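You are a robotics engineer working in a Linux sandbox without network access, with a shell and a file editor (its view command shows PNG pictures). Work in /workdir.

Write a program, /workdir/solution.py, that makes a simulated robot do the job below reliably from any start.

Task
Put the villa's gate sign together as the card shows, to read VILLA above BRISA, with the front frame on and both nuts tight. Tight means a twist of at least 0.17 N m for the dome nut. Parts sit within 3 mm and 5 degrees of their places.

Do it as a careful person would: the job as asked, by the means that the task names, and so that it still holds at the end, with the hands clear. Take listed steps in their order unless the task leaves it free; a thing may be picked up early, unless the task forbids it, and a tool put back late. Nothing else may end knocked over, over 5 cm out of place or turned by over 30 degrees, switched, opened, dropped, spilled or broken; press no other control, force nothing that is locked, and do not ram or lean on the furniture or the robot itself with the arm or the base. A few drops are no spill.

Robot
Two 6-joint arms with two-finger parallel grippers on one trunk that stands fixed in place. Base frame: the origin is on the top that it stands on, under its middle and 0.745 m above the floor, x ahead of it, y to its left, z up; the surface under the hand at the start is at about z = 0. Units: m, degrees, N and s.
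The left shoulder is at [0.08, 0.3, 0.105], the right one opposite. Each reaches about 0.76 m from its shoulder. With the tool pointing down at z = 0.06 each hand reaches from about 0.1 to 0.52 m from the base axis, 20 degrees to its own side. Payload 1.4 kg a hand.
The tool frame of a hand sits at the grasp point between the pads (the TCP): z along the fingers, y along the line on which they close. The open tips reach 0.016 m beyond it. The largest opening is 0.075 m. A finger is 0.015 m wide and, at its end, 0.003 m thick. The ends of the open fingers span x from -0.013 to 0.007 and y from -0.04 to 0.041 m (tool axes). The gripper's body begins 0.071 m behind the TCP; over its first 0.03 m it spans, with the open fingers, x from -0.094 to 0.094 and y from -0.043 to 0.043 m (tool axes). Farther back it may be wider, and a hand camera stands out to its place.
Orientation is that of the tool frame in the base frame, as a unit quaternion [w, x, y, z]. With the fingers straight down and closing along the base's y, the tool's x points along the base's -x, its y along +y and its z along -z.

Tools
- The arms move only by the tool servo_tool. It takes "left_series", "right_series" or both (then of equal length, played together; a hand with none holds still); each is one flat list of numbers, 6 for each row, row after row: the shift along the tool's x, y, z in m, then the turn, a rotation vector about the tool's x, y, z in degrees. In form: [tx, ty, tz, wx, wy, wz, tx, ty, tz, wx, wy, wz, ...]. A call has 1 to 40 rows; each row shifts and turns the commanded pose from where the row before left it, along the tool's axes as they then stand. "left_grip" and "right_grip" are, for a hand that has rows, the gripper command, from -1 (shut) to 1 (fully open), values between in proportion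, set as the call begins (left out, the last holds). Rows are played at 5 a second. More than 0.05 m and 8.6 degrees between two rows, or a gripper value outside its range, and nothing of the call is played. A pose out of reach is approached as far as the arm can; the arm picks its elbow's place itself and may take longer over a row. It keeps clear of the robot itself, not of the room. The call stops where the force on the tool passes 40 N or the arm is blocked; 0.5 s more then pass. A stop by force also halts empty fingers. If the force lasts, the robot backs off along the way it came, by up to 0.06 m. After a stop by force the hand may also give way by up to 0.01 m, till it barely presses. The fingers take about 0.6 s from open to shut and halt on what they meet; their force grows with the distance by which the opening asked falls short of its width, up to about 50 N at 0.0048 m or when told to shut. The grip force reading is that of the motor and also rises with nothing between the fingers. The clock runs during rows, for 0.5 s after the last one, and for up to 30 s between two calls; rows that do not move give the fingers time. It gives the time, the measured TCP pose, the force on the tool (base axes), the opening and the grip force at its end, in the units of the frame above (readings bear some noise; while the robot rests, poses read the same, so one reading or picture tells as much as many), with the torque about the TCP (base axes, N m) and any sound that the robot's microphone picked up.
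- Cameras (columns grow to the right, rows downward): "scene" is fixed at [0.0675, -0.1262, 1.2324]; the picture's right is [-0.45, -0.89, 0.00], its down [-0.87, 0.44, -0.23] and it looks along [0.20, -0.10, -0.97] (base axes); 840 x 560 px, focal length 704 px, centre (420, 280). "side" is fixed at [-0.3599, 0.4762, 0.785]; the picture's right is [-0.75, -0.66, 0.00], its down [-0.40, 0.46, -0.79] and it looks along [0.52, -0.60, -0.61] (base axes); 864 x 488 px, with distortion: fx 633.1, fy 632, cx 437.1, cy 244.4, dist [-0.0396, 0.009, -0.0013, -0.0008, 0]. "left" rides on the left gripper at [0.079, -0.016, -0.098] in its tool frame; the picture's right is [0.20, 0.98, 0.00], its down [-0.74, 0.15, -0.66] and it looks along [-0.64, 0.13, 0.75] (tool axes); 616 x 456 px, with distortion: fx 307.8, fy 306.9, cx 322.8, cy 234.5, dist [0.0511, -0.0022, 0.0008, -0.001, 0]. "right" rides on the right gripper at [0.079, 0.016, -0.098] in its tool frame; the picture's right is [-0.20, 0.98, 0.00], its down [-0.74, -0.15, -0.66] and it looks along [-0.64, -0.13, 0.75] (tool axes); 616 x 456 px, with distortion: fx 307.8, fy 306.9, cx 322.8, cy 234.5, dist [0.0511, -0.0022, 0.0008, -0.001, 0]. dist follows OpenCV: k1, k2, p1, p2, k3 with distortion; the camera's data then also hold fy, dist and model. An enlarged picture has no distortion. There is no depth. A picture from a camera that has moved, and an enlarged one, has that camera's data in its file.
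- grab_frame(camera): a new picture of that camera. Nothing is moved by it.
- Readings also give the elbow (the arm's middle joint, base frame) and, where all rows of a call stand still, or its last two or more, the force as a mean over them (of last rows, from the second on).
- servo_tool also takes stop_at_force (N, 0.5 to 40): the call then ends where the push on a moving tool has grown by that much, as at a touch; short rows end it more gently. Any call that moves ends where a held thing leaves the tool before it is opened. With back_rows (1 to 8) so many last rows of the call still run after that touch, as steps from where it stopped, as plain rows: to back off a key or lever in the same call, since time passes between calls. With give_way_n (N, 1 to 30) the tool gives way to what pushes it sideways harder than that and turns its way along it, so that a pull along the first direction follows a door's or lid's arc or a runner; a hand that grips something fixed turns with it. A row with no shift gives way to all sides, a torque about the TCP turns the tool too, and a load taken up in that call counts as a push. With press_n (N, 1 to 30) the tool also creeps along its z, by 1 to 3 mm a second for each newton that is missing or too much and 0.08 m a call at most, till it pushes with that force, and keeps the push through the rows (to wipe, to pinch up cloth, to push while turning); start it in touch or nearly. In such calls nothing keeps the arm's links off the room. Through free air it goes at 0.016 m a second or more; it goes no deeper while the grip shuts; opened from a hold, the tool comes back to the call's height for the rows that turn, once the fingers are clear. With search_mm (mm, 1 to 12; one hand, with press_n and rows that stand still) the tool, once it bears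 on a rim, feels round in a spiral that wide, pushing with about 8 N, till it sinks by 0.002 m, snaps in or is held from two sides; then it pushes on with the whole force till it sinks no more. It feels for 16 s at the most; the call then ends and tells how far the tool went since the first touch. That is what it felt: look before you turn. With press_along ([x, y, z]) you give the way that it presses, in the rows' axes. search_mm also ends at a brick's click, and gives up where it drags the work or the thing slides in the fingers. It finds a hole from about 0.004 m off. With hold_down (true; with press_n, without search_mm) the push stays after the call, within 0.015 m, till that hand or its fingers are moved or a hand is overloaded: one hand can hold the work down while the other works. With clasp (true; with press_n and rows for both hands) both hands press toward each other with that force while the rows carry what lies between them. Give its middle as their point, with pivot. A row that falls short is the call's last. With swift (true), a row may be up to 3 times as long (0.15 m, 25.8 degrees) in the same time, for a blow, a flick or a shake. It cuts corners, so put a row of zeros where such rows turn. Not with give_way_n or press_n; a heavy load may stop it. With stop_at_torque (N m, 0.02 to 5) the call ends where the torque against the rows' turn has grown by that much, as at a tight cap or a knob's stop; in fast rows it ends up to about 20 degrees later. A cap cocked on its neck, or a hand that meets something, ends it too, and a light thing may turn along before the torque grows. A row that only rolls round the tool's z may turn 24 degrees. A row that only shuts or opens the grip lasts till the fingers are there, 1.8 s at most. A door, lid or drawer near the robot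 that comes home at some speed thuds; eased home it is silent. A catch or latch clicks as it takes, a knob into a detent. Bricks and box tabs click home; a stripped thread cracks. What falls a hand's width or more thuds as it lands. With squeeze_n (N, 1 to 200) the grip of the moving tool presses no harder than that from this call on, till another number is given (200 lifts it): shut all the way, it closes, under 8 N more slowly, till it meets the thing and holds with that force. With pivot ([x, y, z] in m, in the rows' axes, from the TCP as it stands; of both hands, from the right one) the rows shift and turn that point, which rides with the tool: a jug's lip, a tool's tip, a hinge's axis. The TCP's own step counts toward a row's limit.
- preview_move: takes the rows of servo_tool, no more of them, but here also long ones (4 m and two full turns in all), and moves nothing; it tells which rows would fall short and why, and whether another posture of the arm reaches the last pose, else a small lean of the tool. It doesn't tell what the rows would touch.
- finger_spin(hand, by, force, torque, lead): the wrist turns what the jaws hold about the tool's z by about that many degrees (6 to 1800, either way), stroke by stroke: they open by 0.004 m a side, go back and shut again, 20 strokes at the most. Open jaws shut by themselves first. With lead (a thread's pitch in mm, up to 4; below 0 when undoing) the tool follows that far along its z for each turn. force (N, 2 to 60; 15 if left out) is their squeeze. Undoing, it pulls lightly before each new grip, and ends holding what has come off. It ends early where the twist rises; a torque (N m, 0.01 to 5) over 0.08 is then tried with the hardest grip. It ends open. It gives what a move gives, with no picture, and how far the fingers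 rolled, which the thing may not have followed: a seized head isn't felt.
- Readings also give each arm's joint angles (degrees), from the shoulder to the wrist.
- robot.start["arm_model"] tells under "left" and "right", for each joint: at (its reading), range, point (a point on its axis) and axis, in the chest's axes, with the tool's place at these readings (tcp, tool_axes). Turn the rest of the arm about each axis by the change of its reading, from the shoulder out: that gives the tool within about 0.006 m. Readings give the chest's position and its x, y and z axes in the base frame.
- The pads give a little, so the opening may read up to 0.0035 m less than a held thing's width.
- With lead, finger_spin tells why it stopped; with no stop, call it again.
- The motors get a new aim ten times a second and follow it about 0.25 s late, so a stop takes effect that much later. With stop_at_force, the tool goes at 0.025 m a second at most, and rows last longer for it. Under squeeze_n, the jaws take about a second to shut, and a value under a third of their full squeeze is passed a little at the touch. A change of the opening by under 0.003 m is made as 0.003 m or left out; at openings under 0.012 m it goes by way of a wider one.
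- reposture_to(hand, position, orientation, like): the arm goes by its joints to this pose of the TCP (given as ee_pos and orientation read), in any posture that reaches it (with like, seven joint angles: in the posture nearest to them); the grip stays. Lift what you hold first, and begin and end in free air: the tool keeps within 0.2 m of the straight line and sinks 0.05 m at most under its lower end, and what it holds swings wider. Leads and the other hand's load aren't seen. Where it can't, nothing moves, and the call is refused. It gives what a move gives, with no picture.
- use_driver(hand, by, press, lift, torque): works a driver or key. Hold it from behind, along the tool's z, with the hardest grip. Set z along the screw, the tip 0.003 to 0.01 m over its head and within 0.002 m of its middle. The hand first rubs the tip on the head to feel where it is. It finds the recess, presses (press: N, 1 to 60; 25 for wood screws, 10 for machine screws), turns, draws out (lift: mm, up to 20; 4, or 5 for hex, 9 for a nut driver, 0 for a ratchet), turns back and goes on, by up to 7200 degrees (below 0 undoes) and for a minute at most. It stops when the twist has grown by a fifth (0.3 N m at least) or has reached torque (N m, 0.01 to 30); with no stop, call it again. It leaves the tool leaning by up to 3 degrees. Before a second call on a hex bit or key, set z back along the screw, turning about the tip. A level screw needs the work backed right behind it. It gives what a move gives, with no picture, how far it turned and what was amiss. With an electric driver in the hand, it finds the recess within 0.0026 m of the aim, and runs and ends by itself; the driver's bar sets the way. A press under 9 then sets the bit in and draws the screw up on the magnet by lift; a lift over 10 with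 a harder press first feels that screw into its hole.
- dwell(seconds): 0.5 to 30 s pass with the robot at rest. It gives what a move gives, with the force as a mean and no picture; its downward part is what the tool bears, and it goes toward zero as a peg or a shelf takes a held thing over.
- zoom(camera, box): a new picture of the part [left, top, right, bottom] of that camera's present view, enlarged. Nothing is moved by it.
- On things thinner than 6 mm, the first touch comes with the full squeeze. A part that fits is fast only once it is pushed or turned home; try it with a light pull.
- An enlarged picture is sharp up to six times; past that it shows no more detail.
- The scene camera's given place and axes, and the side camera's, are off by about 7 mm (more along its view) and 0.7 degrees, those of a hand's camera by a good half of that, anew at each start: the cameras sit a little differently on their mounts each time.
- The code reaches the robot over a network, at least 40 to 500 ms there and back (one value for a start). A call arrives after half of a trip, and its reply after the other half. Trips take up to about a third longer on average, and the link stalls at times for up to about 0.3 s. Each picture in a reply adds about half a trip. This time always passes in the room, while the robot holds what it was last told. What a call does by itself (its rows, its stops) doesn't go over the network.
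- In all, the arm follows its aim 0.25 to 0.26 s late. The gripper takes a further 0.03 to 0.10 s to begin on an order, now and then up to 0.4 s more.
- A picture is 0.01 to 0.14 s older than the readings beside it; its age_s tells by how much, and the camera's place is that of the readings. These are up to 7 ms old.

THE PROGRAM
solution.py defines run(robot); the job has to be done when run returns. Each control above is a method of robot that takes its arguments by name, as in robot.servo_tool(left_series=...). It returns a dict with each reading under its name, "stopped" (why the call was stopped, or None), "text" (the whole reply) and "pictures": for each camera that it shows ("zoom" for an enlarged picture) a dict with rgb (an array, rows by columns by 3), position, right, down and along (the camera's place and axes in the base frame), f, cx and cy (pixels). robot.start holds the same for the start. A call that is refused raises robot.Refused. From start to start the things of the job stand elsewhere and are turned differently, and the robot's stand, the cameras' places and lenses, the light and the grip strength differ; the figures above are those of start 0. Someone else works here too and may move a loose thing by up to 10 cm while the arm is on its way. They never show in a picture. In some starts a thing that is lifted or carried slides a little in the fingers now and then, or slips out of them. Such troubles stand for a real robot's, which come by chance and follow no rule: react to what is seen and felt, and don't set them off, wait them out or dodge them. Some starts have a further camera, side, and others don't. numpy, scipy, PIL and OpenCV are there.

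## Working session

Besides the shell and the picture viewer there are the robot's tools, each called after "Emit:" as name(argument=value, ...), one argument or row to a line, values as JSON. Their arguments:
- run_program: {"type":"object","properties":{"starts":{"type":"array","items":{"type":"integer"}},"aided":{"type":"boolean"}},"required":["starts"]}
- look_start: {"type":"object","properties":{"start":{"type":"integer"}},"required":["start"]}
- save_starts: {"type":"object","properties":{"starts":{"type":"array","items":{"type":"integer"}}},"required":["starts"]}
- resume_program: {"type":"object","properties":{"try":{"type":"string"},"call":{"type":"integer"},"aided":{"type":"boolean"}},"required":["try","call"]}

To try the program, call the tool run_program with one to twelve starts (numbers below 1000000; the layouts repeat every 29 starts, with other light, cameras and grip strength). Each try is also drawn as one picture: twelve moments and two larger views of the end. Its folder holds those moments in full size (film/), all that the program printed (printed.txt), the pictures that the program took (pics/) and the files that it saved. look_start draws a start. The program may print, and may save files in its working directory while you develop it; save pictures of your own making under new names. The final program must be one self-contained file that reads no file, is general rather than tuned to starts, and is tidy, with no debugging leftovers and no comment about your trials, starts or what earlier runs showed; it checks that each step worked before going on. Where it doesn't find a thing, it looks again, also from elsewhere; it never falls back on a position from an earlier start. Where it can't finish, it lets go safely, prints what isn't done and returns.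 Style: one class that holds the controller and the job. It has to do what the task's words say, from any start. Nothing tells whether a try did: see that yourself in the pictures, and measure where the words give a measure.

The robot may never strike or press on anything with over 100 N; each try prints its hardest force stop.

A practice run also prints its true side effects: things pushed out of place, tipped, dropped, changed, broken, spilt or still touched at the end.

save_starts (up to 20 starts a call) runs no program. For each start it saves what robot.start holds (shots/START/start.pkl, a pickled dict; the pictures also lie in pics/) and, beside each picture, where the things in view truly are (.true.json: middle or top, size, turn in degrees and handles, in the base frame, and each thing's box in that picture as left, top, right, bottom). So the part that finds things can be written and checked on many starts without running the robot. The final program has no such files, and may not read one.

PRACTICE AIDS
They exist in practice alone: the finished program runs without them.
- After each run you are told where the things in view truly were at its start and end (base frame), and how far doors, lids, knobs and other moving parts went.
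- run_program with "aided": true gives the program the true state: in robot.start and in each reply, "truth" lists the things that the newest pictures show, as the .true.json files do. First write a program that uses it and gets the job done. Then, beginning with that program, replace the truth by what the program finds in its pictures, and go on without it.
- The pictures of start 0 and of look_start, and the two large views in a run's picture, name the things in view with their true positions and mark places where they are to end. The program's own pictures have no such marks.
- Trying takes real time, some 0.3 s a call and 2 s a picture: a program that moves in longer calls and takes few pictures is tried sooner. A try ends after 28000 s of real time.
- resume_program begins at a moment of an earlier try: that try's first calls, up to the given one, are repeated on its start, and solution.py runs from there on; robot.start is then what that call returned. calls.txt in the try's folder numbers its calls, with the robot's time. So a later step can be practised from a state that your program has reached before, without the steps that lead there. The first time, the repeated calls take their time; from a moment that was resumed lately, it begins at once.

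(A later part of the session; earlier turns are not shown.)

```bash
cd /workdir; cat parts/a_geom.py
```

```text
"""Assembles the gate sign: letter tiles, front frame, two dome nuts.

Lengths are in mm and angles in radians inside this file; the robot's units are used only at its interface.
A part's frame has x along the reading direction, y toward the top of the sign and z up, with z = 0 under the part.
"""
from collections import Counter
from contextlib import suppress
from functools import lru_cache, partial
from itertools import product

import cv2
import numpy as np
from scipy.optimize import linprog
from scipy.spatial.transform import Rotation

DEG = np.pi / 180


# ---------------------------------------------------------------- rigid geometry (works on stacks of poses)

def pose(R=np.eye(3), p=(0, 0, 0)):
    R, p = np.asarray(R, float), np.asarray(p, float)
    T = np.zeros(np.broadcast_shapes(R.shape[:-2], p.shape[:-1]) + (4, 4))
    T[..., :3, :3], T[..., :3, 3], T[..., 3, 3] = R, p, 1
    return T


def shift(x=0, y=0, z=0):
    return pose(p=np.stack(np.broadcast_arrays(x, y, z), -1))


def turn(axis, angle):
    angle = np.asarray(angle, float)
    i, j = (axis + 1) % 3, (axis + 2) % 3
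    T = np.zeros(angle.shape + (4, 4))
    T[..., axis, axis] = T[..., 3, 3] = 1
    T[..., i, i] = T[..., j, j] = np.cos(angle)
    T[..., j, i], T[..., i, j] = np.sin(angle), -np.sin(angle)
    return T


def flat(x, y, yaw, z=0):
    return shift(x, y, z) @ turn(2, yaw)


def inverse(T):
    R = np.swapaxes(T[..., :3, :3], -1, -2)
    return pose(R, -(R @ T[..., :3, 3:])[..., 0])


def apply(T, points):
    return np.asarray(points, float) @ np.swapaxes(T[..., :3, :3], -1, -2) + T[..., None, :3, 3]


def to_pose(v):
    return pose(Rotation.from_rotvec(v[..., 3:]).as_matrix(), v[..., :3])


def to_vector(T):
    return np.concatenate([T[..., :3, 3], Rotation.from_matrix(T[..., :3, :3]).as_rotvec()], -1)


def yaw_of(T):
    return np.arctan2(T[..., 1, 0], T[..., 0, 0])


def tilt_of(T):
    return np.arccos(np.clip(np.abs(T[..., 2, 2]), 0, 1))


def level(T, z=0):
    return flat(T[0, 3], T[1, 3], yaw_of(T), z)


def gap(A, B):
    """Distance between two poses in the table's plane."""
    return np.linalg.norm(A[..., :2, 3] - B[..., :2, 3], axis=-1)


def nearest_rotation(M):
    u, _, v = np.linalg.svd(M)
    return u @ v


def box(x, y, z=(0,)):
    return np.array([(a, b, c) for a in x for b in y for c in z], float)


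# ---------------------------------------------------------------- the arms

SIDE = {"left": 1, "right": -1}
JOINT_LOW = np.array([-148, -88, 2, -88, 2, -118]) * DEG
JOINT_HIGH = np.array([148, 118, 175, 88, 178, 118]) * DEG
UPPER_ARM, FOREARM, WRIST = 264, (245, 60), 74
FLANGE = turn(1, np.pi / 2) @ shift(44, 0, 166.3)
DOWN = turn(1, np.pi)
TIP = 16


def arm_base(hand):
    return shift(60, 300 * SIDE[hand], 105)


def links(hand, q):
    """Frames of the upper arm, the forearm, the wrist and the tool. Both arms count their joints alike here."""
    upper = arm_base(hand) @ turn(2, q[..., 0]) @ shift(20) @ turn(1, q[..., 1])
    fore = upper @ shift(z=UPPER_ARM) @ turn(1, q[..., 2] - np.pi / 2)
    wrist = fore @ shift(FOREARM[0], 0, FOREARM[1]) @ turn(1, q[..., 3])
    return upper, fore, wrist, wrist @ shift(WRIST) @ turn(2, np.pi / 2 - q[..., 4]) @ turn(0, q[..., 5]) @ FLANGE


def forward(hand, q):
    return links(hand, q)[3]


def solve(hand, T):
    """Joint angles for a tool pose; not a number where it is out of reach."""
    W = inverse(arm_base(hand)) @ T @ inverse(FLANGE)
    swing = np.arctan2(W[..., 1, 3], W[..., 0, 3])
    W = turn(2, -swing) @ W
    pitch = np.arctan2(-W[..., 0, 0], -W[..., 2, 0]) + np.pi / 2
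    aside = np.arcsin(np.clip(W[..., 1, 0], -1, 1))
    rest = turn(2, -aside) @ turn(1, -pitch) @ W
    u, v = W[..., 0, 3] - 20 - WRIST * np.cos(pitch), W[..., 2, 3] + WRIST * np.sin(pitch)
    a, b, c = UPPER_ARM, np.hypot(*FOREARM), np.hypot(u, v)
    with np.errstate(invalid="ignore"):
        shoulder = np.arctan2(u, v) - np.arccos((a * a + c * c - b * b) / (2 * a * c))
        elbow = np.pi - np.arccos((a * a + b * b - c * c) / (2 * a * b)) + np.arctan2(FOREARM[1], FOREARM[0])
    return np.stack([swing, shoulder, elbow, pitch - shoulder - elbow + np.pi / 2, np.pi / 2 - aside,
                     np.arctan2(rest[..., 2, 1], rest[..., 1, 1])], -1)


def leeway(q):
    """How far a posture is from the ends of its joints and from a stretched elbow."""
    spare = np.minimum(np.minimum(q - JOINT_LOW, JOINT_HIGH - q).min(-1), (q[..., 2] - 24 * DEG) / 2)
    return np.nan_to_num(spare, nan=-1)
```

```bash
cd /workdir; cat parts/b_vision.py
```

```text
# ---------------------------------------------------------------- shapes of the parts

TILE_TOP, PLATE_TOP, WALL_TOP, BOSS_TOP, STUD_TOP, REST_TOP, FRAME_TOP, NUT_TOP = 9, 4, 9, 13.1, 26.2, 14, 5, 18.5
STUD_X, ROW_Y, PITCH, NUT_SEAT = 100, 33.5, 30.45, BOSS_TOP + FRAME_TOP
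POT_TOP, CARD_TOP = 118, 280
TABLE, MAP, CELL = (-80, 680, -780, 780), np.array([-320, 800, -920, 920]), 2
WORDS = ("VILLA", "BRISA")
PLATE = [(118, -20), (118, 20), (85, 70.6), (-85, 70.6), (-118, 20), (-118, -20), (-85, -70.6), (85, -70.6)]
NUT_PROFILE = [(12, 0), (12.5, 0.5), (12.8, 1.6), (12.8, 9.8), (12.5, 11.3), (12, 11.8), (9.2, 15), (7.3, 16.6),
               (4, 18)]
NUTS, KNURL, BELLY = ("nut", "toppled nut"), 6, 12.7
LETTERS = {
    "V": [(3, [(-7.4, 9.6), (0.2, -9)]), (1.4, [(0.2, -10.5), (8, 9.6)]), (1.2, [(-11.2, 9.6), (-1.8, 9.6)]),
          (1.2, [(3.8, 9.6), (11.6, 9.6)])],
    "I": [(3, [(0, 9), (0, -10)]), (1.2, [(-5, 9.6), (5, 9.6)]), (1.2, [(-5, -10.4), (5, -10.4)])],
    "L": [(3, [(-3.8, 9), (-3.8, -10)]), (1.2, [(-9, 9.6), (1.8, 9.6)]),
          (1.4, [(-9, -10.4), (7, -10.2), (8.6, -4.5)])],
    "A": [(3, [(0, 8), (7.4, -10)]), (1.4, [(-0.4, 9.6), (-8, -10)]), (1.2, [(-5, -3.3), (4, -3.3)]),
          (1.2, [(-11.6, -10.4), (-3.5, -10.4)]), (1.2, [(1.8, -10.4), (11, -10.4)])],
    "B": [(3, [(-4, 9), (-4, -10)]), (1.2, [(-9, 9.6), (2, 9.6), (5, 7.5), (5, 2.5), (2, 0), (-4, 0)]),
          (1.2, [(2, 0), (6.5, -2.5), (6.5, -8), (3, -10.4), (-9, -10.4)]),
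          (3, [(5.6, 6.5), (5.6, 3.5)]), (3, [(7.3, -3.5), (7.3, -7)])],
    "R": [(3, [(-4.6, 9), (-4.6, -10)]), (1.2, [(-9.6, 9.6), (2, 9.6), (5, 7.5), (5, 2.3), (2, -0.5), (-4, -0.5)]),
          (1.2, [(-9.6, -10.4), (0.5, -10.4)]), (3, [(5.8, 6.5), (5.8, 3.3)]),
          (2.6, [(3.5, -1.5), (5.5, -4.5), (6.5, -9), (8.5, -10)])],
    "S": [(1.3, [(5.8, 4), (5.8, 9.5), (4, 8.3), (0, 9.7), (-4, 8.8), (-6, 6)]),
          (2.8, [(-5.8, 5), (-4.5, 2.3), (4, -1.8), (5.9, -5)]),
          (1.3, [(6, -6), (4, -9.5), (0, -10.5), (-5, -9), (-7, -10.3), (-7, -3.5)])],
}
BLUE_INSIDE, DARK_INSIDE, BRASS_INSIDE = np.eye(3)


# A model of a part is a function of the eye's place. It gives points on edges, their directions and their colour cue.

def line(a, b, count, inset=0.08):
    """Points and directions along an edge. Seen from above, the inside lies to the left."""
    a, b = (np.append(p, 0)[:3].astype(float) for p in (a, b))
    points = a + np.linspace(inset, 1 - inset, count)[:, None] * (b - a)
    return points, np.tile((b - a) / np.linalg.norm(b - a), (count, 1))


def arc(centre, radius, angles, sense=1):
    c, s = np.cos(angles), np.sin(angles)
    return np.append(centre, 0)[:3] + np.c_[c, s, 0 * c] * radius, np.c_[-s, c, 0 * c] * sense


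def skyline(edge, profile, eye):
    """Moves an edge to that point of its cross-section (outward, up) which stands out most for the eye."""
    points, along = edge
    out = np.c_[along[:, 1], -along[:, 0], 0 * along[:, 0]]
    options = np.stack([points + out * a + (0, 0, b) for a, b in profile], 1)
    angle = np.arctan2(((options - eye) * out[:, None]).sum(-1), eye[2] - options[..., 2])
    return options[np.arange(len(points)), angle.argmax(1)], along


def flanks(centre, radius, low, high, eye, count):
    """The two straight outlines of an upright cylinder."""
    toward = eye[:2] - centre
    angles = np.arctan2(toward[1], toward[0]) + np.array([1, -1]) * np.arccos(min(radius / np.hypot(*toward), 1))
    right, left = arc(centre, radius, angles)[0][:, :2]
    return [line((*right, low), (*right, high), count), line((*left, high), (*left, low), count)]


def joined(edges, colour):
    points, along = (np.vstack(part) for part in zip(*edges))
    return points, along, np.tile(colour, (len(points), 1))


def merged(models):
    return tuple(np.vstack(column) for column in zip(*models))


def tile_edges(eye, sides=True):
    w, end, band = 14.86, 28.9, 18
    x, t = np.linspace(13.5, -13.5, 20), np.linspace(0, 2 * np.pi, 14, endpoint=False)
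    wave = np.c_[x, -20.36 - 1.15 * np.sin(x * 0.419), 0 * x], np.c_[-1 + 0 * x, 0.482 * np.cos(x * 0.419), 0 * x]
    dot = np.c_[5.97 * np.cos(t), 22.24 - 3.1 * np.sin(t), 0 * t], np.c_[-5.97 * np.sin(t), -3.1 * np.cos(t), 0 * t]
    edges = [line((w, end), (-w, end), 12), line((-w, band), (w, band), 14), line((-w, -end), (w, -end), 12), wave, dot]
    if sides:
        edges += [line((-w, end), (-w, band), 7, 0.15), line((w, band), (w, end), 7, 0.15),
                  line((w, -end), (w, -21), 6, 0.15), line((-w, -21), (-w, -end), 6, 0.15)]
    points, along, colour = joined(edges, BLUE_INSIDE)
    return points + (0, 0, TILE_TOP), along, colour


laid_tile_edges = partial(tile_edges, sides=False)


def scroll_edges(eye):
    """The outer outlines of the two spirals of round rod."""
    angles, round_rod = np.linspace(335, 505, 16) * DEG, arc((0, 2.74), 3.23, np.linspace(-80, 80, 17) * DEG)[0][:, :2]
    points, along = arc((-24.05, 86.05), 15.37 - 1.04 * (angles[:, None] - np.pi), angles)
    return [skyline((points * (s, 1, 1), along * (1, s, 1)), round_rod, eye) for s in (1, -1)]


def sign_edges(eye, framed=False):
    edges = scroll_edges(eye)
    for a, b in zip(PLATE, PLATE[1:] + PLATE[:1]):
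        profile = [(-0.3, 0), (0, 0.4), (0, PLATE_TOP - 0.4), (-0.3, PLATE_TOP)]
        points, along = line(a, b, 44 if a[1] == b[1] else 18, 0.04)
        if a[1] == b[1]:
            profile += [(-3.75, WALL_TOP)] + [(0, BOSS_TOP + FRAME_TOP)] * framed
        points, along = skyline((points, along), profile, eye)
        keep = ((np.abs(points[:, 0]) > 47) | (points[:, 1] < 60)) & (points[:, 2] < BOSS_TOP)
        edges.append((points[keep], along[keep]))
    studs = [edge for x in (-STUD_X, STUD_X) for edge in flanks(np.array([x, 0]), 2.9, 19.5, STUD_TOP - 1.2, eye, 4)]
    return merged([joined(edges, DARK_INSIDE), joined(studs, -DARK_INSIDE)])


def frame_cuts(edges, colour, eye):
    """Edges of one half of the frame together with those of the other half."""
    profile = [(-0.3, 0), (0, 0.3), (0, FRAME_TOP - 0.3), (-0.3, FRAME_TOP)]
    return joined([skyline((points * s, along * s), profile, eye) for points, along in edges for s in (1, -1)], colour)


def frame_edges(eye):
    sides = (((85, 70.7), (-85, 70.7), 34), ((85, 14), (85, 70.7), 12), ((85, -70.7), (85, -14), 12),
             ((-74, 60), (74, 60), 30), ((74, 60), (74, 6.9), 12), ((74, 6.9), (-74, 6.9), 30),
             ((-74, 6.9), (-74, 60), 12))
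    edges = [line(*side, 0.06) for side in sides] + [arc((STUD_X, 0), 12.95, np.linspace(-2.2, 2.2, 14))]
    return frame_cuts(edges, DARK_INSIDE, eye)


def window_edges(eye):
    """The frame's windows as they show against the blue bands and the white faces of the tiles."""
    return merged([frame_cuts([line((-74, 60), (74, 60), 30), line((74, 6.9), (-74, 6.9), 30)], -BLUE_INSIDE, eye),
                   frame_cuts([line((74, 53), (74, 14), 14), line((-74, 14), (-74, 53), 14)], DARK_INSIDE, eye)])


def toppled(tilt):
    """A nut on its side or its dome. The middle of its knurl is then always about equally high."""
    return shift(z=BELLY) @ turn(1, tilt) @ shift(z=-KNURL) if tilt else np.eye(4)


def nut_edges(eye, tilt=0):
    """The outline of a nut, and the rim of its hole where that faces the eye."""
    rest, angles = toppled(tilt), np.linspace(0, 2 * np.pi, 48, endpoint=False)
    body = apply(rest, np.vstack([arc((0, 0, z), radius, angles)[0] for radius, z in NUT_PROFILE]))
    rays = (body - eye) @ Rotation.align_vectors([eye], [(0, 0, 1)])[0].as_matrix()
    ring = cv2.convexHull(np.float32(rays[:, :2] / rays[:, 2:] * np.linalg.norm(eye)), returnPoints=False)[:, 0]
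    length = np.cumsum(np.linalg.norm(rays[ring, :2] - np.roll(rays[ring, :2], 1, 0), axis=1))
    marks = np.linspace(0, length[-1], 68, endpoint=False) + np.array([[-0.3], [0], [0.3]])
    before, points, after = np.stack([np.interp(marks, length, axis, period=length[-1]) for axis in body[ring].T], -1)
    edges = [joined([(points, after - before)], BRASS_INSIDE)]
    if rest[:3, 2] @ eye < -0.4 * np.linalg.norm(eye):
        points, along = arc((0, 0, 0.5), 3, angles[::2], -1)
        edges.append(joined([(apply(rest, points), along @ rest[:3, :3].T)], DARK_INSIDE))
    return merged(edges)


def foot_edges(eye):
    """The inner end of the plate that an arm stands on."""
    corners = [(34.5, 50), (34.5, 98), (-34.5, 98), (-34.5, 50)]
    edges = [skyline(line(a, b, 16, 0.1), [(0, 0), (0, 5)], eye) for a, b in zip(corners, corners[1:])]
    return joined(edges, DARK_INSIDE)


def finger_edges(eye, opening=75):
    shape, edges = np.array([(-29.7, 0.2, -11.8), (-5.6, 0, 15.9), (5.7, 0, 16), (5.8, 1.3, 16.15), (5.8, 2.1, 16.15),
                             (5.4, 2.9, 16.6), (5.5, 7.8, -11), (5.6, 16.4, -31.8)]), []
    for s in (1, -1):
        corners = shape * (1, s, 1) + (0, s * opening / 2, 0)
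        for i, count in ((0, 14), (1, 8), (3, 4), (5, 14), (6, 10)):
            edges.append(line(*corners[i:i + 2][::-s], count, 0.12))
    return joined(edges, DARK_INSIDE)


def hand_blocks(opening):
    """Corners of convex blocks that cover the gripper as its own camera sees it."""
    fingers = [np.vstack([box(x, (s * opening / 2, s * (opening / 2 + thick)), (z,)) for x, thick, z in levels])
               for s in (1, -1) for levels in ((((-6.7, 6.3), 3.5, 17), ((-31, 6.3), 8.5, -11)),
                                               (((-31, 6.3), 8.5, -11), ((-70, 6.3), 30, -62)))]
    return fingers + [box((-94, 8), (-62, 62), (-58, -100))]


def rectangle(x0, x1, y0, y1):
    return np.array([(x0, y0), (x1, y0), (x1, y1), (x0, y1)], float)


def disc(x, y, a, b=None):
    return arc((x, y), (a, b or a, 0), np.linspace(0, 2 * np.pi, 24))[0][:, :2]


def prism(polygon, low, high):
    return np.vstack([np.c_[polygon, np.full(len(polygon), z)] for z in (low, high)])


WOOD, IRON, WHITE, BLUE, TEAL, YELLOW, BRASS = ((160, 128, 90), (52, 50, 50), (185, 180, 165), (35, 55, 125),
                                                (60, 115, 135), (190, 160, 40), (135, 90, 30))
TONES = np.array([[0.17, 1, 0], [0.17, -1, -1], [0.17, 0, 1]], np.float32)
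TILE_SHAPE = rectangle(-15, 15, -29, 29)
FRAME_SHAPES = [rectangle(-85, 85, 60, 70.7), rectangle(-85, 85, -70.7, -60), rectangle(-STUD_X, STUD_X, -7, 7),
                rectangle(74, 85, -70, 70), rectangle(-85, -74, -70, 70), disc(STUD_X, 0, 13), disc(-STUD_X, 0, 13)]
REST_SHAPES = [rectangle(47, 61, -78, 78), rectangle(-61, -47, -78, 78)]
SIGN_SHAPES = [np.array(PLATE, float), disc(-25, 85, 16), disc(25, 85, 16)]
SIGN_IRON = SIGN_SHAPES[1:] + [rectangle(-76, 76, -6, 6)] + [shape * s for s in (1, -1) for shape in (
    rectangle(-85, 85, 61, 73), np.array([(74, -73), (87, -73), (120, -21), (120, 21), (87, 73), (74, 73)]))]
TILE_PAINT = [(WHITE, TILE_SHAPE), (BLUE, rectangle(-15, 15, 18, 29)), (YELLOW, disc(0, 22.2, 6, 3.1)),
              (TEAL, rectangle(-15, 15, -29, -20.4)), ((140, 140, 150), rectangle(-8, 8, -11, 10))]
SIGN_PAINT = [(IRON, shape) for shape in SIGN_SHAPES]
FRAME_PAINT = [(IRON, shape) for shape in FRAME_SHAPES]
# How a part may look: half the size of the template, its step, the turns to try, the ground, the coloured polygons.
LOOKS = {
    "sign": (130, 5, range(0, 360, 6), WOOD, SIGN_PAINT),
    "sign with tiles": (130, 5, range(0, 360, 6), WOOD, SIGN_PAINT + [(WOOD, rectangle(-76, 76, -62, 62))]),
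    "frame on rest": (116, 4, range(-180, 0, 4), WOOD, FRAME_PAINT + [(IRON, shape) for shape in REST_SHAPES]),
    "frame": (116, 4, range(-180, 0, 4), WOOD, FRAME_PAINT),
    "frame on sign": (116, 4, range(-180, 0, 4), WOOD, FRAME_PAINT),
    "tile": (35, 2.5, range(0, 360, 10), WOOD, TILE_PAINT),
    "tile on sign": (35, 2.5, range(0, 360, 10), (95, 95, 100), TILE_PAINT),
    "nut": (22, 2, [0], WOOD, [(BRASS, disc(0, 0, 13))]),
    "nut on sign": (22, 2, [0], (95, 95, 100), [(BRASS, disc(0, 0, 13))]),
}
EDGES = {"tile": tile_edges, "nut": nut_edges, "frame": frame_edges}
FACE = {"tile": TILE_TOP, "nut": 9, "sign": PLATE_TOP, "frame": FRAME_TOP / 2}


# ---------------------------------------------------------------- seeing

def camera_pose(picture):
    axes = np.array([picture["right"], picture["down"], picture["along"]], float).T
    return pose(nearest_rotation(axes), np.multiply(picture["position"], 1000))


def make_view(picture, T):
    """A picture with its lens and pose, cues that are low on blue, iron and brass, and a mask of what to ignore."""
    rgb = picture["rgb"].astype(np.float32)
    cues = rgb[..., 0] - rgb[..., 2], rgb.max(-1) - 0.4 * rgb.min(-1), np.log(rgb + 12) @ np.float32([-40, -80, 120])
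    return {"image": rgb, "cues": np.dstack(cues), "hidden": np.zeros(rgb.shape[:2], np.uint8), "pose": T,
            "f": picture["f"], "cx": picture["cx"], "cy": picture["cy"]}


def project(view, points):
    P = apply(inverse(view["pose"]), points)
    depth = np.maximum(P[..., 2], 1)
    return P[..., :2] / depth[..., None] * view["f"] + (view["cx"], view["cy"]), depth


def sample(image, uv, outside=0):
    uv = (uv - 0.5).astype(np.float32)
    return cv2.remap(image, uv[..., 0], uv[..., 1], cv2.INTER_LINEAR, borderValue=(outside,) * 4)


def plane_grid(x0, x1, y0, y1, step):
    x, y = np.meshgrid(np.arange(x0, x1, step) + step / 2, np.arange(y0, y1, step) + step / 2)
    return np.stack([x, y, 0 * x], -1)


def colours(view, grid):
    """Log brightness, redness and blueness at the points of a grid; not a number where they are not in view."""
    uv, depth = project(view, grid)
    blur = 0.4 * np.linalg.norm(grid[0, 1] - grid[0, 0]) * view["f"] / np.median(depth)
    image = cv2.GaussianBlur(view["image"], (0, 0), float(np.clip(blur, 0.3, 8)))
    image[view["hidden"] > 0] = np.nan
    return np.log(sample(image, uv, np.nan) + 12) @ TONES


def masked(view, blocks):
    """The view with convex blocks, given by their corners, left out of account."""
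    hidden = view["hidden"].copy()
    for block in blocks:
        uv, depth = project(view, block)
        if (depth > 1).any():
            cv2.fillConvexPoly(hidden, cv2.convexHull(np.clip(uv, -9999, 9999).astype(np.int32)), 1)
    return {**view, "hidden": hidden}


@lru_cache(maxsize=None)
def template(look, degrees):
    half, step, _, ground, shapes = LOOKS[look]
    count = 4 * round(half / step)
    image = np.full((2 * count, 2 * count, 3), ground, np.float32)
    for colour, polygon in shapes:
        corners = polygon @ turn(2, degrees * DEG)[:2, :2].T * 4 / step + count - 0.5
        cv2.fillPoly(image, [np.round(corners).astype(np.int32)], colour)
    return np.log(cv2.resize(image, None, fx=0.25, fy=0.25, interpolation=cv2.INTER_AREA) + 12) @ TONES


def spot(view, look, z, bounds):
    """Places within bounds (x0, x1, y0, y1) that look like a part, best first, as (likeness, pose)."""
    half, step, angles = LOOKS[look][:3]
    grid = plane_grid(*np.add(bounds, (-half, half, -half, half)), step) + (0, 0, z + FACE[look.split()[0]])
    image = colours(view, grid)
    if np.isnan(image).all():
        return []
    image = np.nan_to_num(image - np.nanmedian(image, (0, 1)))
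    pattern = template(look, 0)
    size, ones = len(pattern), np.ones(pattern.shape[:2], np.float32)
    total = [cv2.matchTemplate(image[..., i], ones, cv2.TM_CCORR) for i in range(3)]
    spread = cv2.matchTemplate((image ** 2).sum(-1), ones, cv2.TM_CCORR) - sum(t * t for t in total) / ones.size
    scores = np.stack([cv2.matchTemplate(image, template(look, angle), cv2.TM_CCOEFF) for angle in angles])
    best = 2 * scores.max(0) / (spread + pattern.var((0, 1)).sum() * ones.size)
    peaks = np.argwhere((best == cv2.dilate(best, np.ones((size // 2 | 1,) * 2))) & (best > 0.25))
    found = [(best[j, i], flat(*grid[j, i, :2] + (size - 1) * step / 2, angles[scores[:, j, i].argmax()] * DEG, z))
             for j, i in peaks]
    return sorted(found, key=lambda item: -item[0])


def outline(view, T, model):
    """The model's visible edge points with their colour cues, pixels, outward normals and pixels per mm."""
    points, along, colour = model(apply(inverse(T), view["pose"][None, :3, 3])[0])
    uv, depth = project(view, apply(T, points))
    tangent = project(view, apply(T, points + 0.05 * along))[0] - uv
    normal = tangent[:, ::-1] * (-1, 1) / (np.linalg.norm(tangent, axis=1, keepdims=True) + 1e-9)
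    seen = ((sample(view["hidden"], uv[:, None], 1)[:, 0] == 0) & (uv > 5).all(1)
            & (uv < np.array(view["image"].shape[1::-1]) - 5).all(1))
    return points[seen], colour[seen], uv[seen], normal[seen], view["f"] / depth[seen]


def sweep(view, model, guess, radius, width):
    """Slides the model's outline across the picture. Returns the pose with the best contrast."""
    points, colour, uv, normal, scale = outline(view, guess, model)
    if len(points) < 8:
        return guess
    count = int(np.ceil(1.5 * radius / width))
    offsets = plane_grid(-count - 0.5, count, -count - 0.5, count, 1).reshape(-1, 3) * radius / count
    image = cv2.GaussianBlur(view["cues"], (0, 0), float(np.clip(0.5 * width * scale.mean(), 0.5, 8)))
    spots = uv[:, None] + offsets[:, :2] * scale[:, None, None]
    across = (normal * width * scale[:, None])[:, None]
    rise = ((sample(image, spots + across, np.nan) - sample(image, spots - across, np.nan)) * colour[:, None]).sum(-1)
    score = (np.nan_to_num(np.tanh(rise / 35)) * (sample(view["hidden"], spots, 1) == 0)).mean(0)
    return pose(p=view["pose"][:3, :3] @ offsets[score.argmax()]) @ guess


def find_edges(view, T, model, reach):
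    """Looks for the model's edges within reach. Returns model points, image normals, found pixels, and which count."""
    points, colour, uv, normal, scale = outline(view, T, model)
    if not len(points):
        return points, normal, uv, np.zeros(0, bool)
    step = np.maximum(reach * scale / 24, 0.25)
    count, half = 24, int(np.clip(1.2 / np.median(step), 1, 5) + 0.5)
    offsets = np.arange(-count - half, count + half + 1) * step[:, None]
    spots = uv[:, None] + offsets[..., None] * normal[:, None]
    profile = sum(sample(view["cues"], spots + k * normal[:, None, ::-1] * (1, -1)) for k in (-2, -1, 0, 1, 2)) / 5
    value = (profile * colour[:, None]).sum(-1)
    rise = value[:, 2 * half:] - value[:, :-2 * half]
    rise *= sample(view["hidden"], spots[:, half:-half], 1) == 0
    peak = (rise * np.exp(-0.5 * (np.arange(-count, count + 1) / count) ** 2))[:, 1:-1].argmax(1) + 1
    a, b, c = (rise[np.arange(len(peak)), peak + k] for k in (-1, 0, 1))
    fine = np.clip(0.5 * (a - c) / np.minimum(a - 2 * b + c, -1e-6), -1, 1)
    good = (b >= a) & (b >= c) & (b > max(4, 0.15 * np.percentile(b, 80)))
    return points, normal, uv + normal * ((peak - count + fine) * step)[:, None], good


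def fit(view, model, guess, slack, reaches, start=None):
    """Refines a pose on the edges in a view. Slack is the guess's uncertainty (mm, degrees) in its own axes.

    Returns the pose, the share of the visible edge points that agree with it, and their number.
    """
    T, prior = guess if start is None else start, np.diag(1 / (np.multiply(slack, (1, 1, 1, DEG, DEG, DEG))) ** 2)
    for reach in reaches:
        points, normal, target, good = find_edges(view, T, model, reach)
        for _ in range(5):
            M = inverse(view["pose"]) @ T
            P = apply(M, points)
            uv, pixel = P[:, :2] / P[:, 2:] * view["f"] + (view["cx"], view["cy"]), P[:, 2] / view["f"]
            error, noise = ((target - uv) * normal).sum(1) * pixel, np.hypot(0.5 * pixel, 0.1)
            push = np.c_[normal, -(normal * P[:, :2]).sum(1) / P[:, 2]] @ M[:3, :3]
            J = np.c_[push, np.cross(points, push)]
            weighted = J.T * good / noise ** 2 / (1 + (error / np.maximum(1.5 * noise, reach / 4)) ** 2) ** 2
            pull = weighted @ error - prior @ to_vector(inverse(guess) @ T)
            T = T @ to_pose(np.linalg.solve(prior + weighted @ J, pull))
    agree = np.sum(good & (np.abs(error) < 2.5 * noise))
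    return T, agree / max(len(good), 1), agree


def best_fit(fits):
    return max(fits, key=lambda result: result[2])


def locate(view, model, guess, radius, slack):
    """The best fit within radius of a guess, as fit gives it."""
    reaches = [reach for reach in (16, 8, 4, 2, 1, 0.6) if reach <= max(radius, 2)]
    fits = [fit(view, model, guess, slack, reaches)]
    if fits[0][1] < 0.8 and radius > 2:
        start = sweep(view, model, guess, radius, np.clip(radius / 12, 0.7, 2))
        fits += [fit(view, model, guess, slack, reaches[-n:], start) for n in (3, 5)]
    return best_fit(fits)


def locate_toppled(view, guess):
    """The best fit of a nut that is not upright, as locate gives it, with its tilt and how dark its hole is.

    An outline can suit two tilts. Lying on the side is then taken to be the likelier one.
    """
    fits = [locate(view, nut_edges, guess @ turn(2, yaw * DEG) @ toppled(tilt * DEG), 6, (4, 4, 4, 20, 20, 0.01))
            for tilt in (90, 130, 165) for yaw in range(0, 360, 45)]
    T, share, count = max(fits, key=lambda result: result[1] * result[2] * (1.3 if abs(result[0][2, 2]) < 0.15 else 1))
    face = plane_grid(-7, 7, -7, 7, 1)
    light, radii = colours(view, apply(T, face))[..., 0], np.linalg.norm(face, axis=-1)
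    tilt, yaw = np.arccos(T[2, 2]), np.arctan2(T[1, 2], T[0, 2])
    x, y, z = apply(T, [(0, 0, KNURL)])[0]
    return flat(x, y, yaw, z - BELLY), share, count, tilt, np.median(light[radii > 4.5]) - np.median(light[radii < 2.2])


def read_letter(view, T):
    """The letter on a tile, its lead over the next best one, and its likeness."""
    grid = plane_grid(-13, 13, -14, 14, 0.5) + (0, 0, TILE_TOP)
    ink = -colours(view, apply(T, grid))[..., 0]
    seen = np.isfinite(ink)
    if seen.mean() < 0.5:
        return None, 0, 0
    scores = {}
    for letter, strokes in LETTERS.items():
        drawn = np.zeros((280, 260), np.float32)
        for width, stroke in strokes:
            corners = np.round((np.array(stroke) + (13, 14)) * 10).astype(np.int32)
            cv2.polylines(drawn, [corners], False, 1, int(width * 10))
        drawn = cv2.GaussianBlur(cv2.resize(drawn, ink.shape[::-1], interpolation=cv2.INTER_AREA), (0, 0), 0.8)
        scores[letter] = np.corrcoef(drawn[seen], ink[seen])[0, 1]
    first, second = sorted(scores, key=scores.get)[:-3:-1]
    return first, scores[first] - scores[second], scores[first]


def scenery(view, sign, frames):
    """Heights of the pots and the card over the map's cells; not a number where the view does not tell."""
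    grid = plane_grid(*MAP, 2 * CELL)
    tones = colours(view, grid)
    unseen = np.isnan(tones[..., 0])
    middle = (grid[..., 0] > 100) & (grid[..., 0] < 500) & (np.abs(grid[..., 1]) < 600) & ~unseen
    if middle.sum() < 2000:
        return np.nan
    light, red, blue = np.moveaxis(np.nan_to_num(tones - np.median(tones[middle], 0)), -1, 0)
    known = np.zeros(unseen.shape, np.uint8)
    for T, shape in [(sign, rectangle(-125, 125, -78, 108))] + [(T, rectangle(-120, 120, -85, 85)) for T in frames]:
        if T is not None:
            paint(known, T, shape, 1, 0, 2 * CELL)

    def cleaned(mask, *steps):
        mask = (mask & (known == 0)).astype(np.uint8)
        for operation, size in steps:
            kernel = cv2.getStructuringElement(cv2.MORPH_ELLIPSE, (size // (2 * CELL) | 1,) * 2)
            mask = cv2.morphologyEx(mask, operation, kernel)
        return mask

    clay = cleaned((red > 0.14) & (light < 0.12), (cv2.MORPH_CLOSE, 14), (cv2.MORPH_OPEN, 10), (cv2.MORPH_CLOSE, 60),
                   (cv2.MORPH_OPEN, 40))
    for contour in cv2.findContours(clay, cv2.RETR_EXTERNAL, cv2.CHAIN_APPROX_SIMPLE)[0]:
        if np.ptp(contour[:, 0], axis=0).max() * 2 * CELL < 260:
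            cv2.fillConvexPoly(clay, cv2.convexHull(contour), 1)
    eye = view["pose"][:3, 3]
    behind = eye[:2] + (grid[..., :2] - eye[:2]) * eye[2] / (eye[2] - 60)
    pots = clay & sample(clay | unseen, (behind - MAP[::2]) / (2 * CELL), 1)
    pots = cv2.dilate(pots, cv2.getStructuringElement(cv2.MORPH_ELLIPSE, (13, 13)))
    card = cleaned((blue - red > 0.28) & (grid[..., 0] > 430), (cv2.MORPH_CLOSE, 10), (cv2.MORPH_OPEN, 70))
    depth = np.cumsum(np.maximum.accumulate(card, 1), 1) * 2 * CELL
    ramp = np.roll(np.minimum(3 * depth, CARD_TOP).astype(np.float32), -2, 1)
    heights = np.maximum(pots * np.float32(POT_TOP), cv2.dilate(ramp, np.ones((9, 1))))
    heights[unseen & (heights == 0)] = np.nan
    return cv2.resize(heights, None, fx=2, fy=2, interpolation=cv2.INTER_NEAREST)


def paint(heights, T, polygon, height, margin, cell=CELL):
    """Raises a map of heights over a polygon of the part at T."""
    corners = (apply(T, prism(polygon, 0, 0))[:len(polygon), :2] - MAP[::2]) / cell - 0.5
    corners, layer = [np.round(corners * 16).astype(np.int32)], np.zeros(heights.shape, np.uint8)
    cv2.fillPoly(layer, corners, 1, shift=4)
    if margin >= cell:
        cv2.polylines(layer, corners, True, 1, round(2 * margin / cell), shift=4)
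    heights[(layer > 0) & (heights < height)] = height
```

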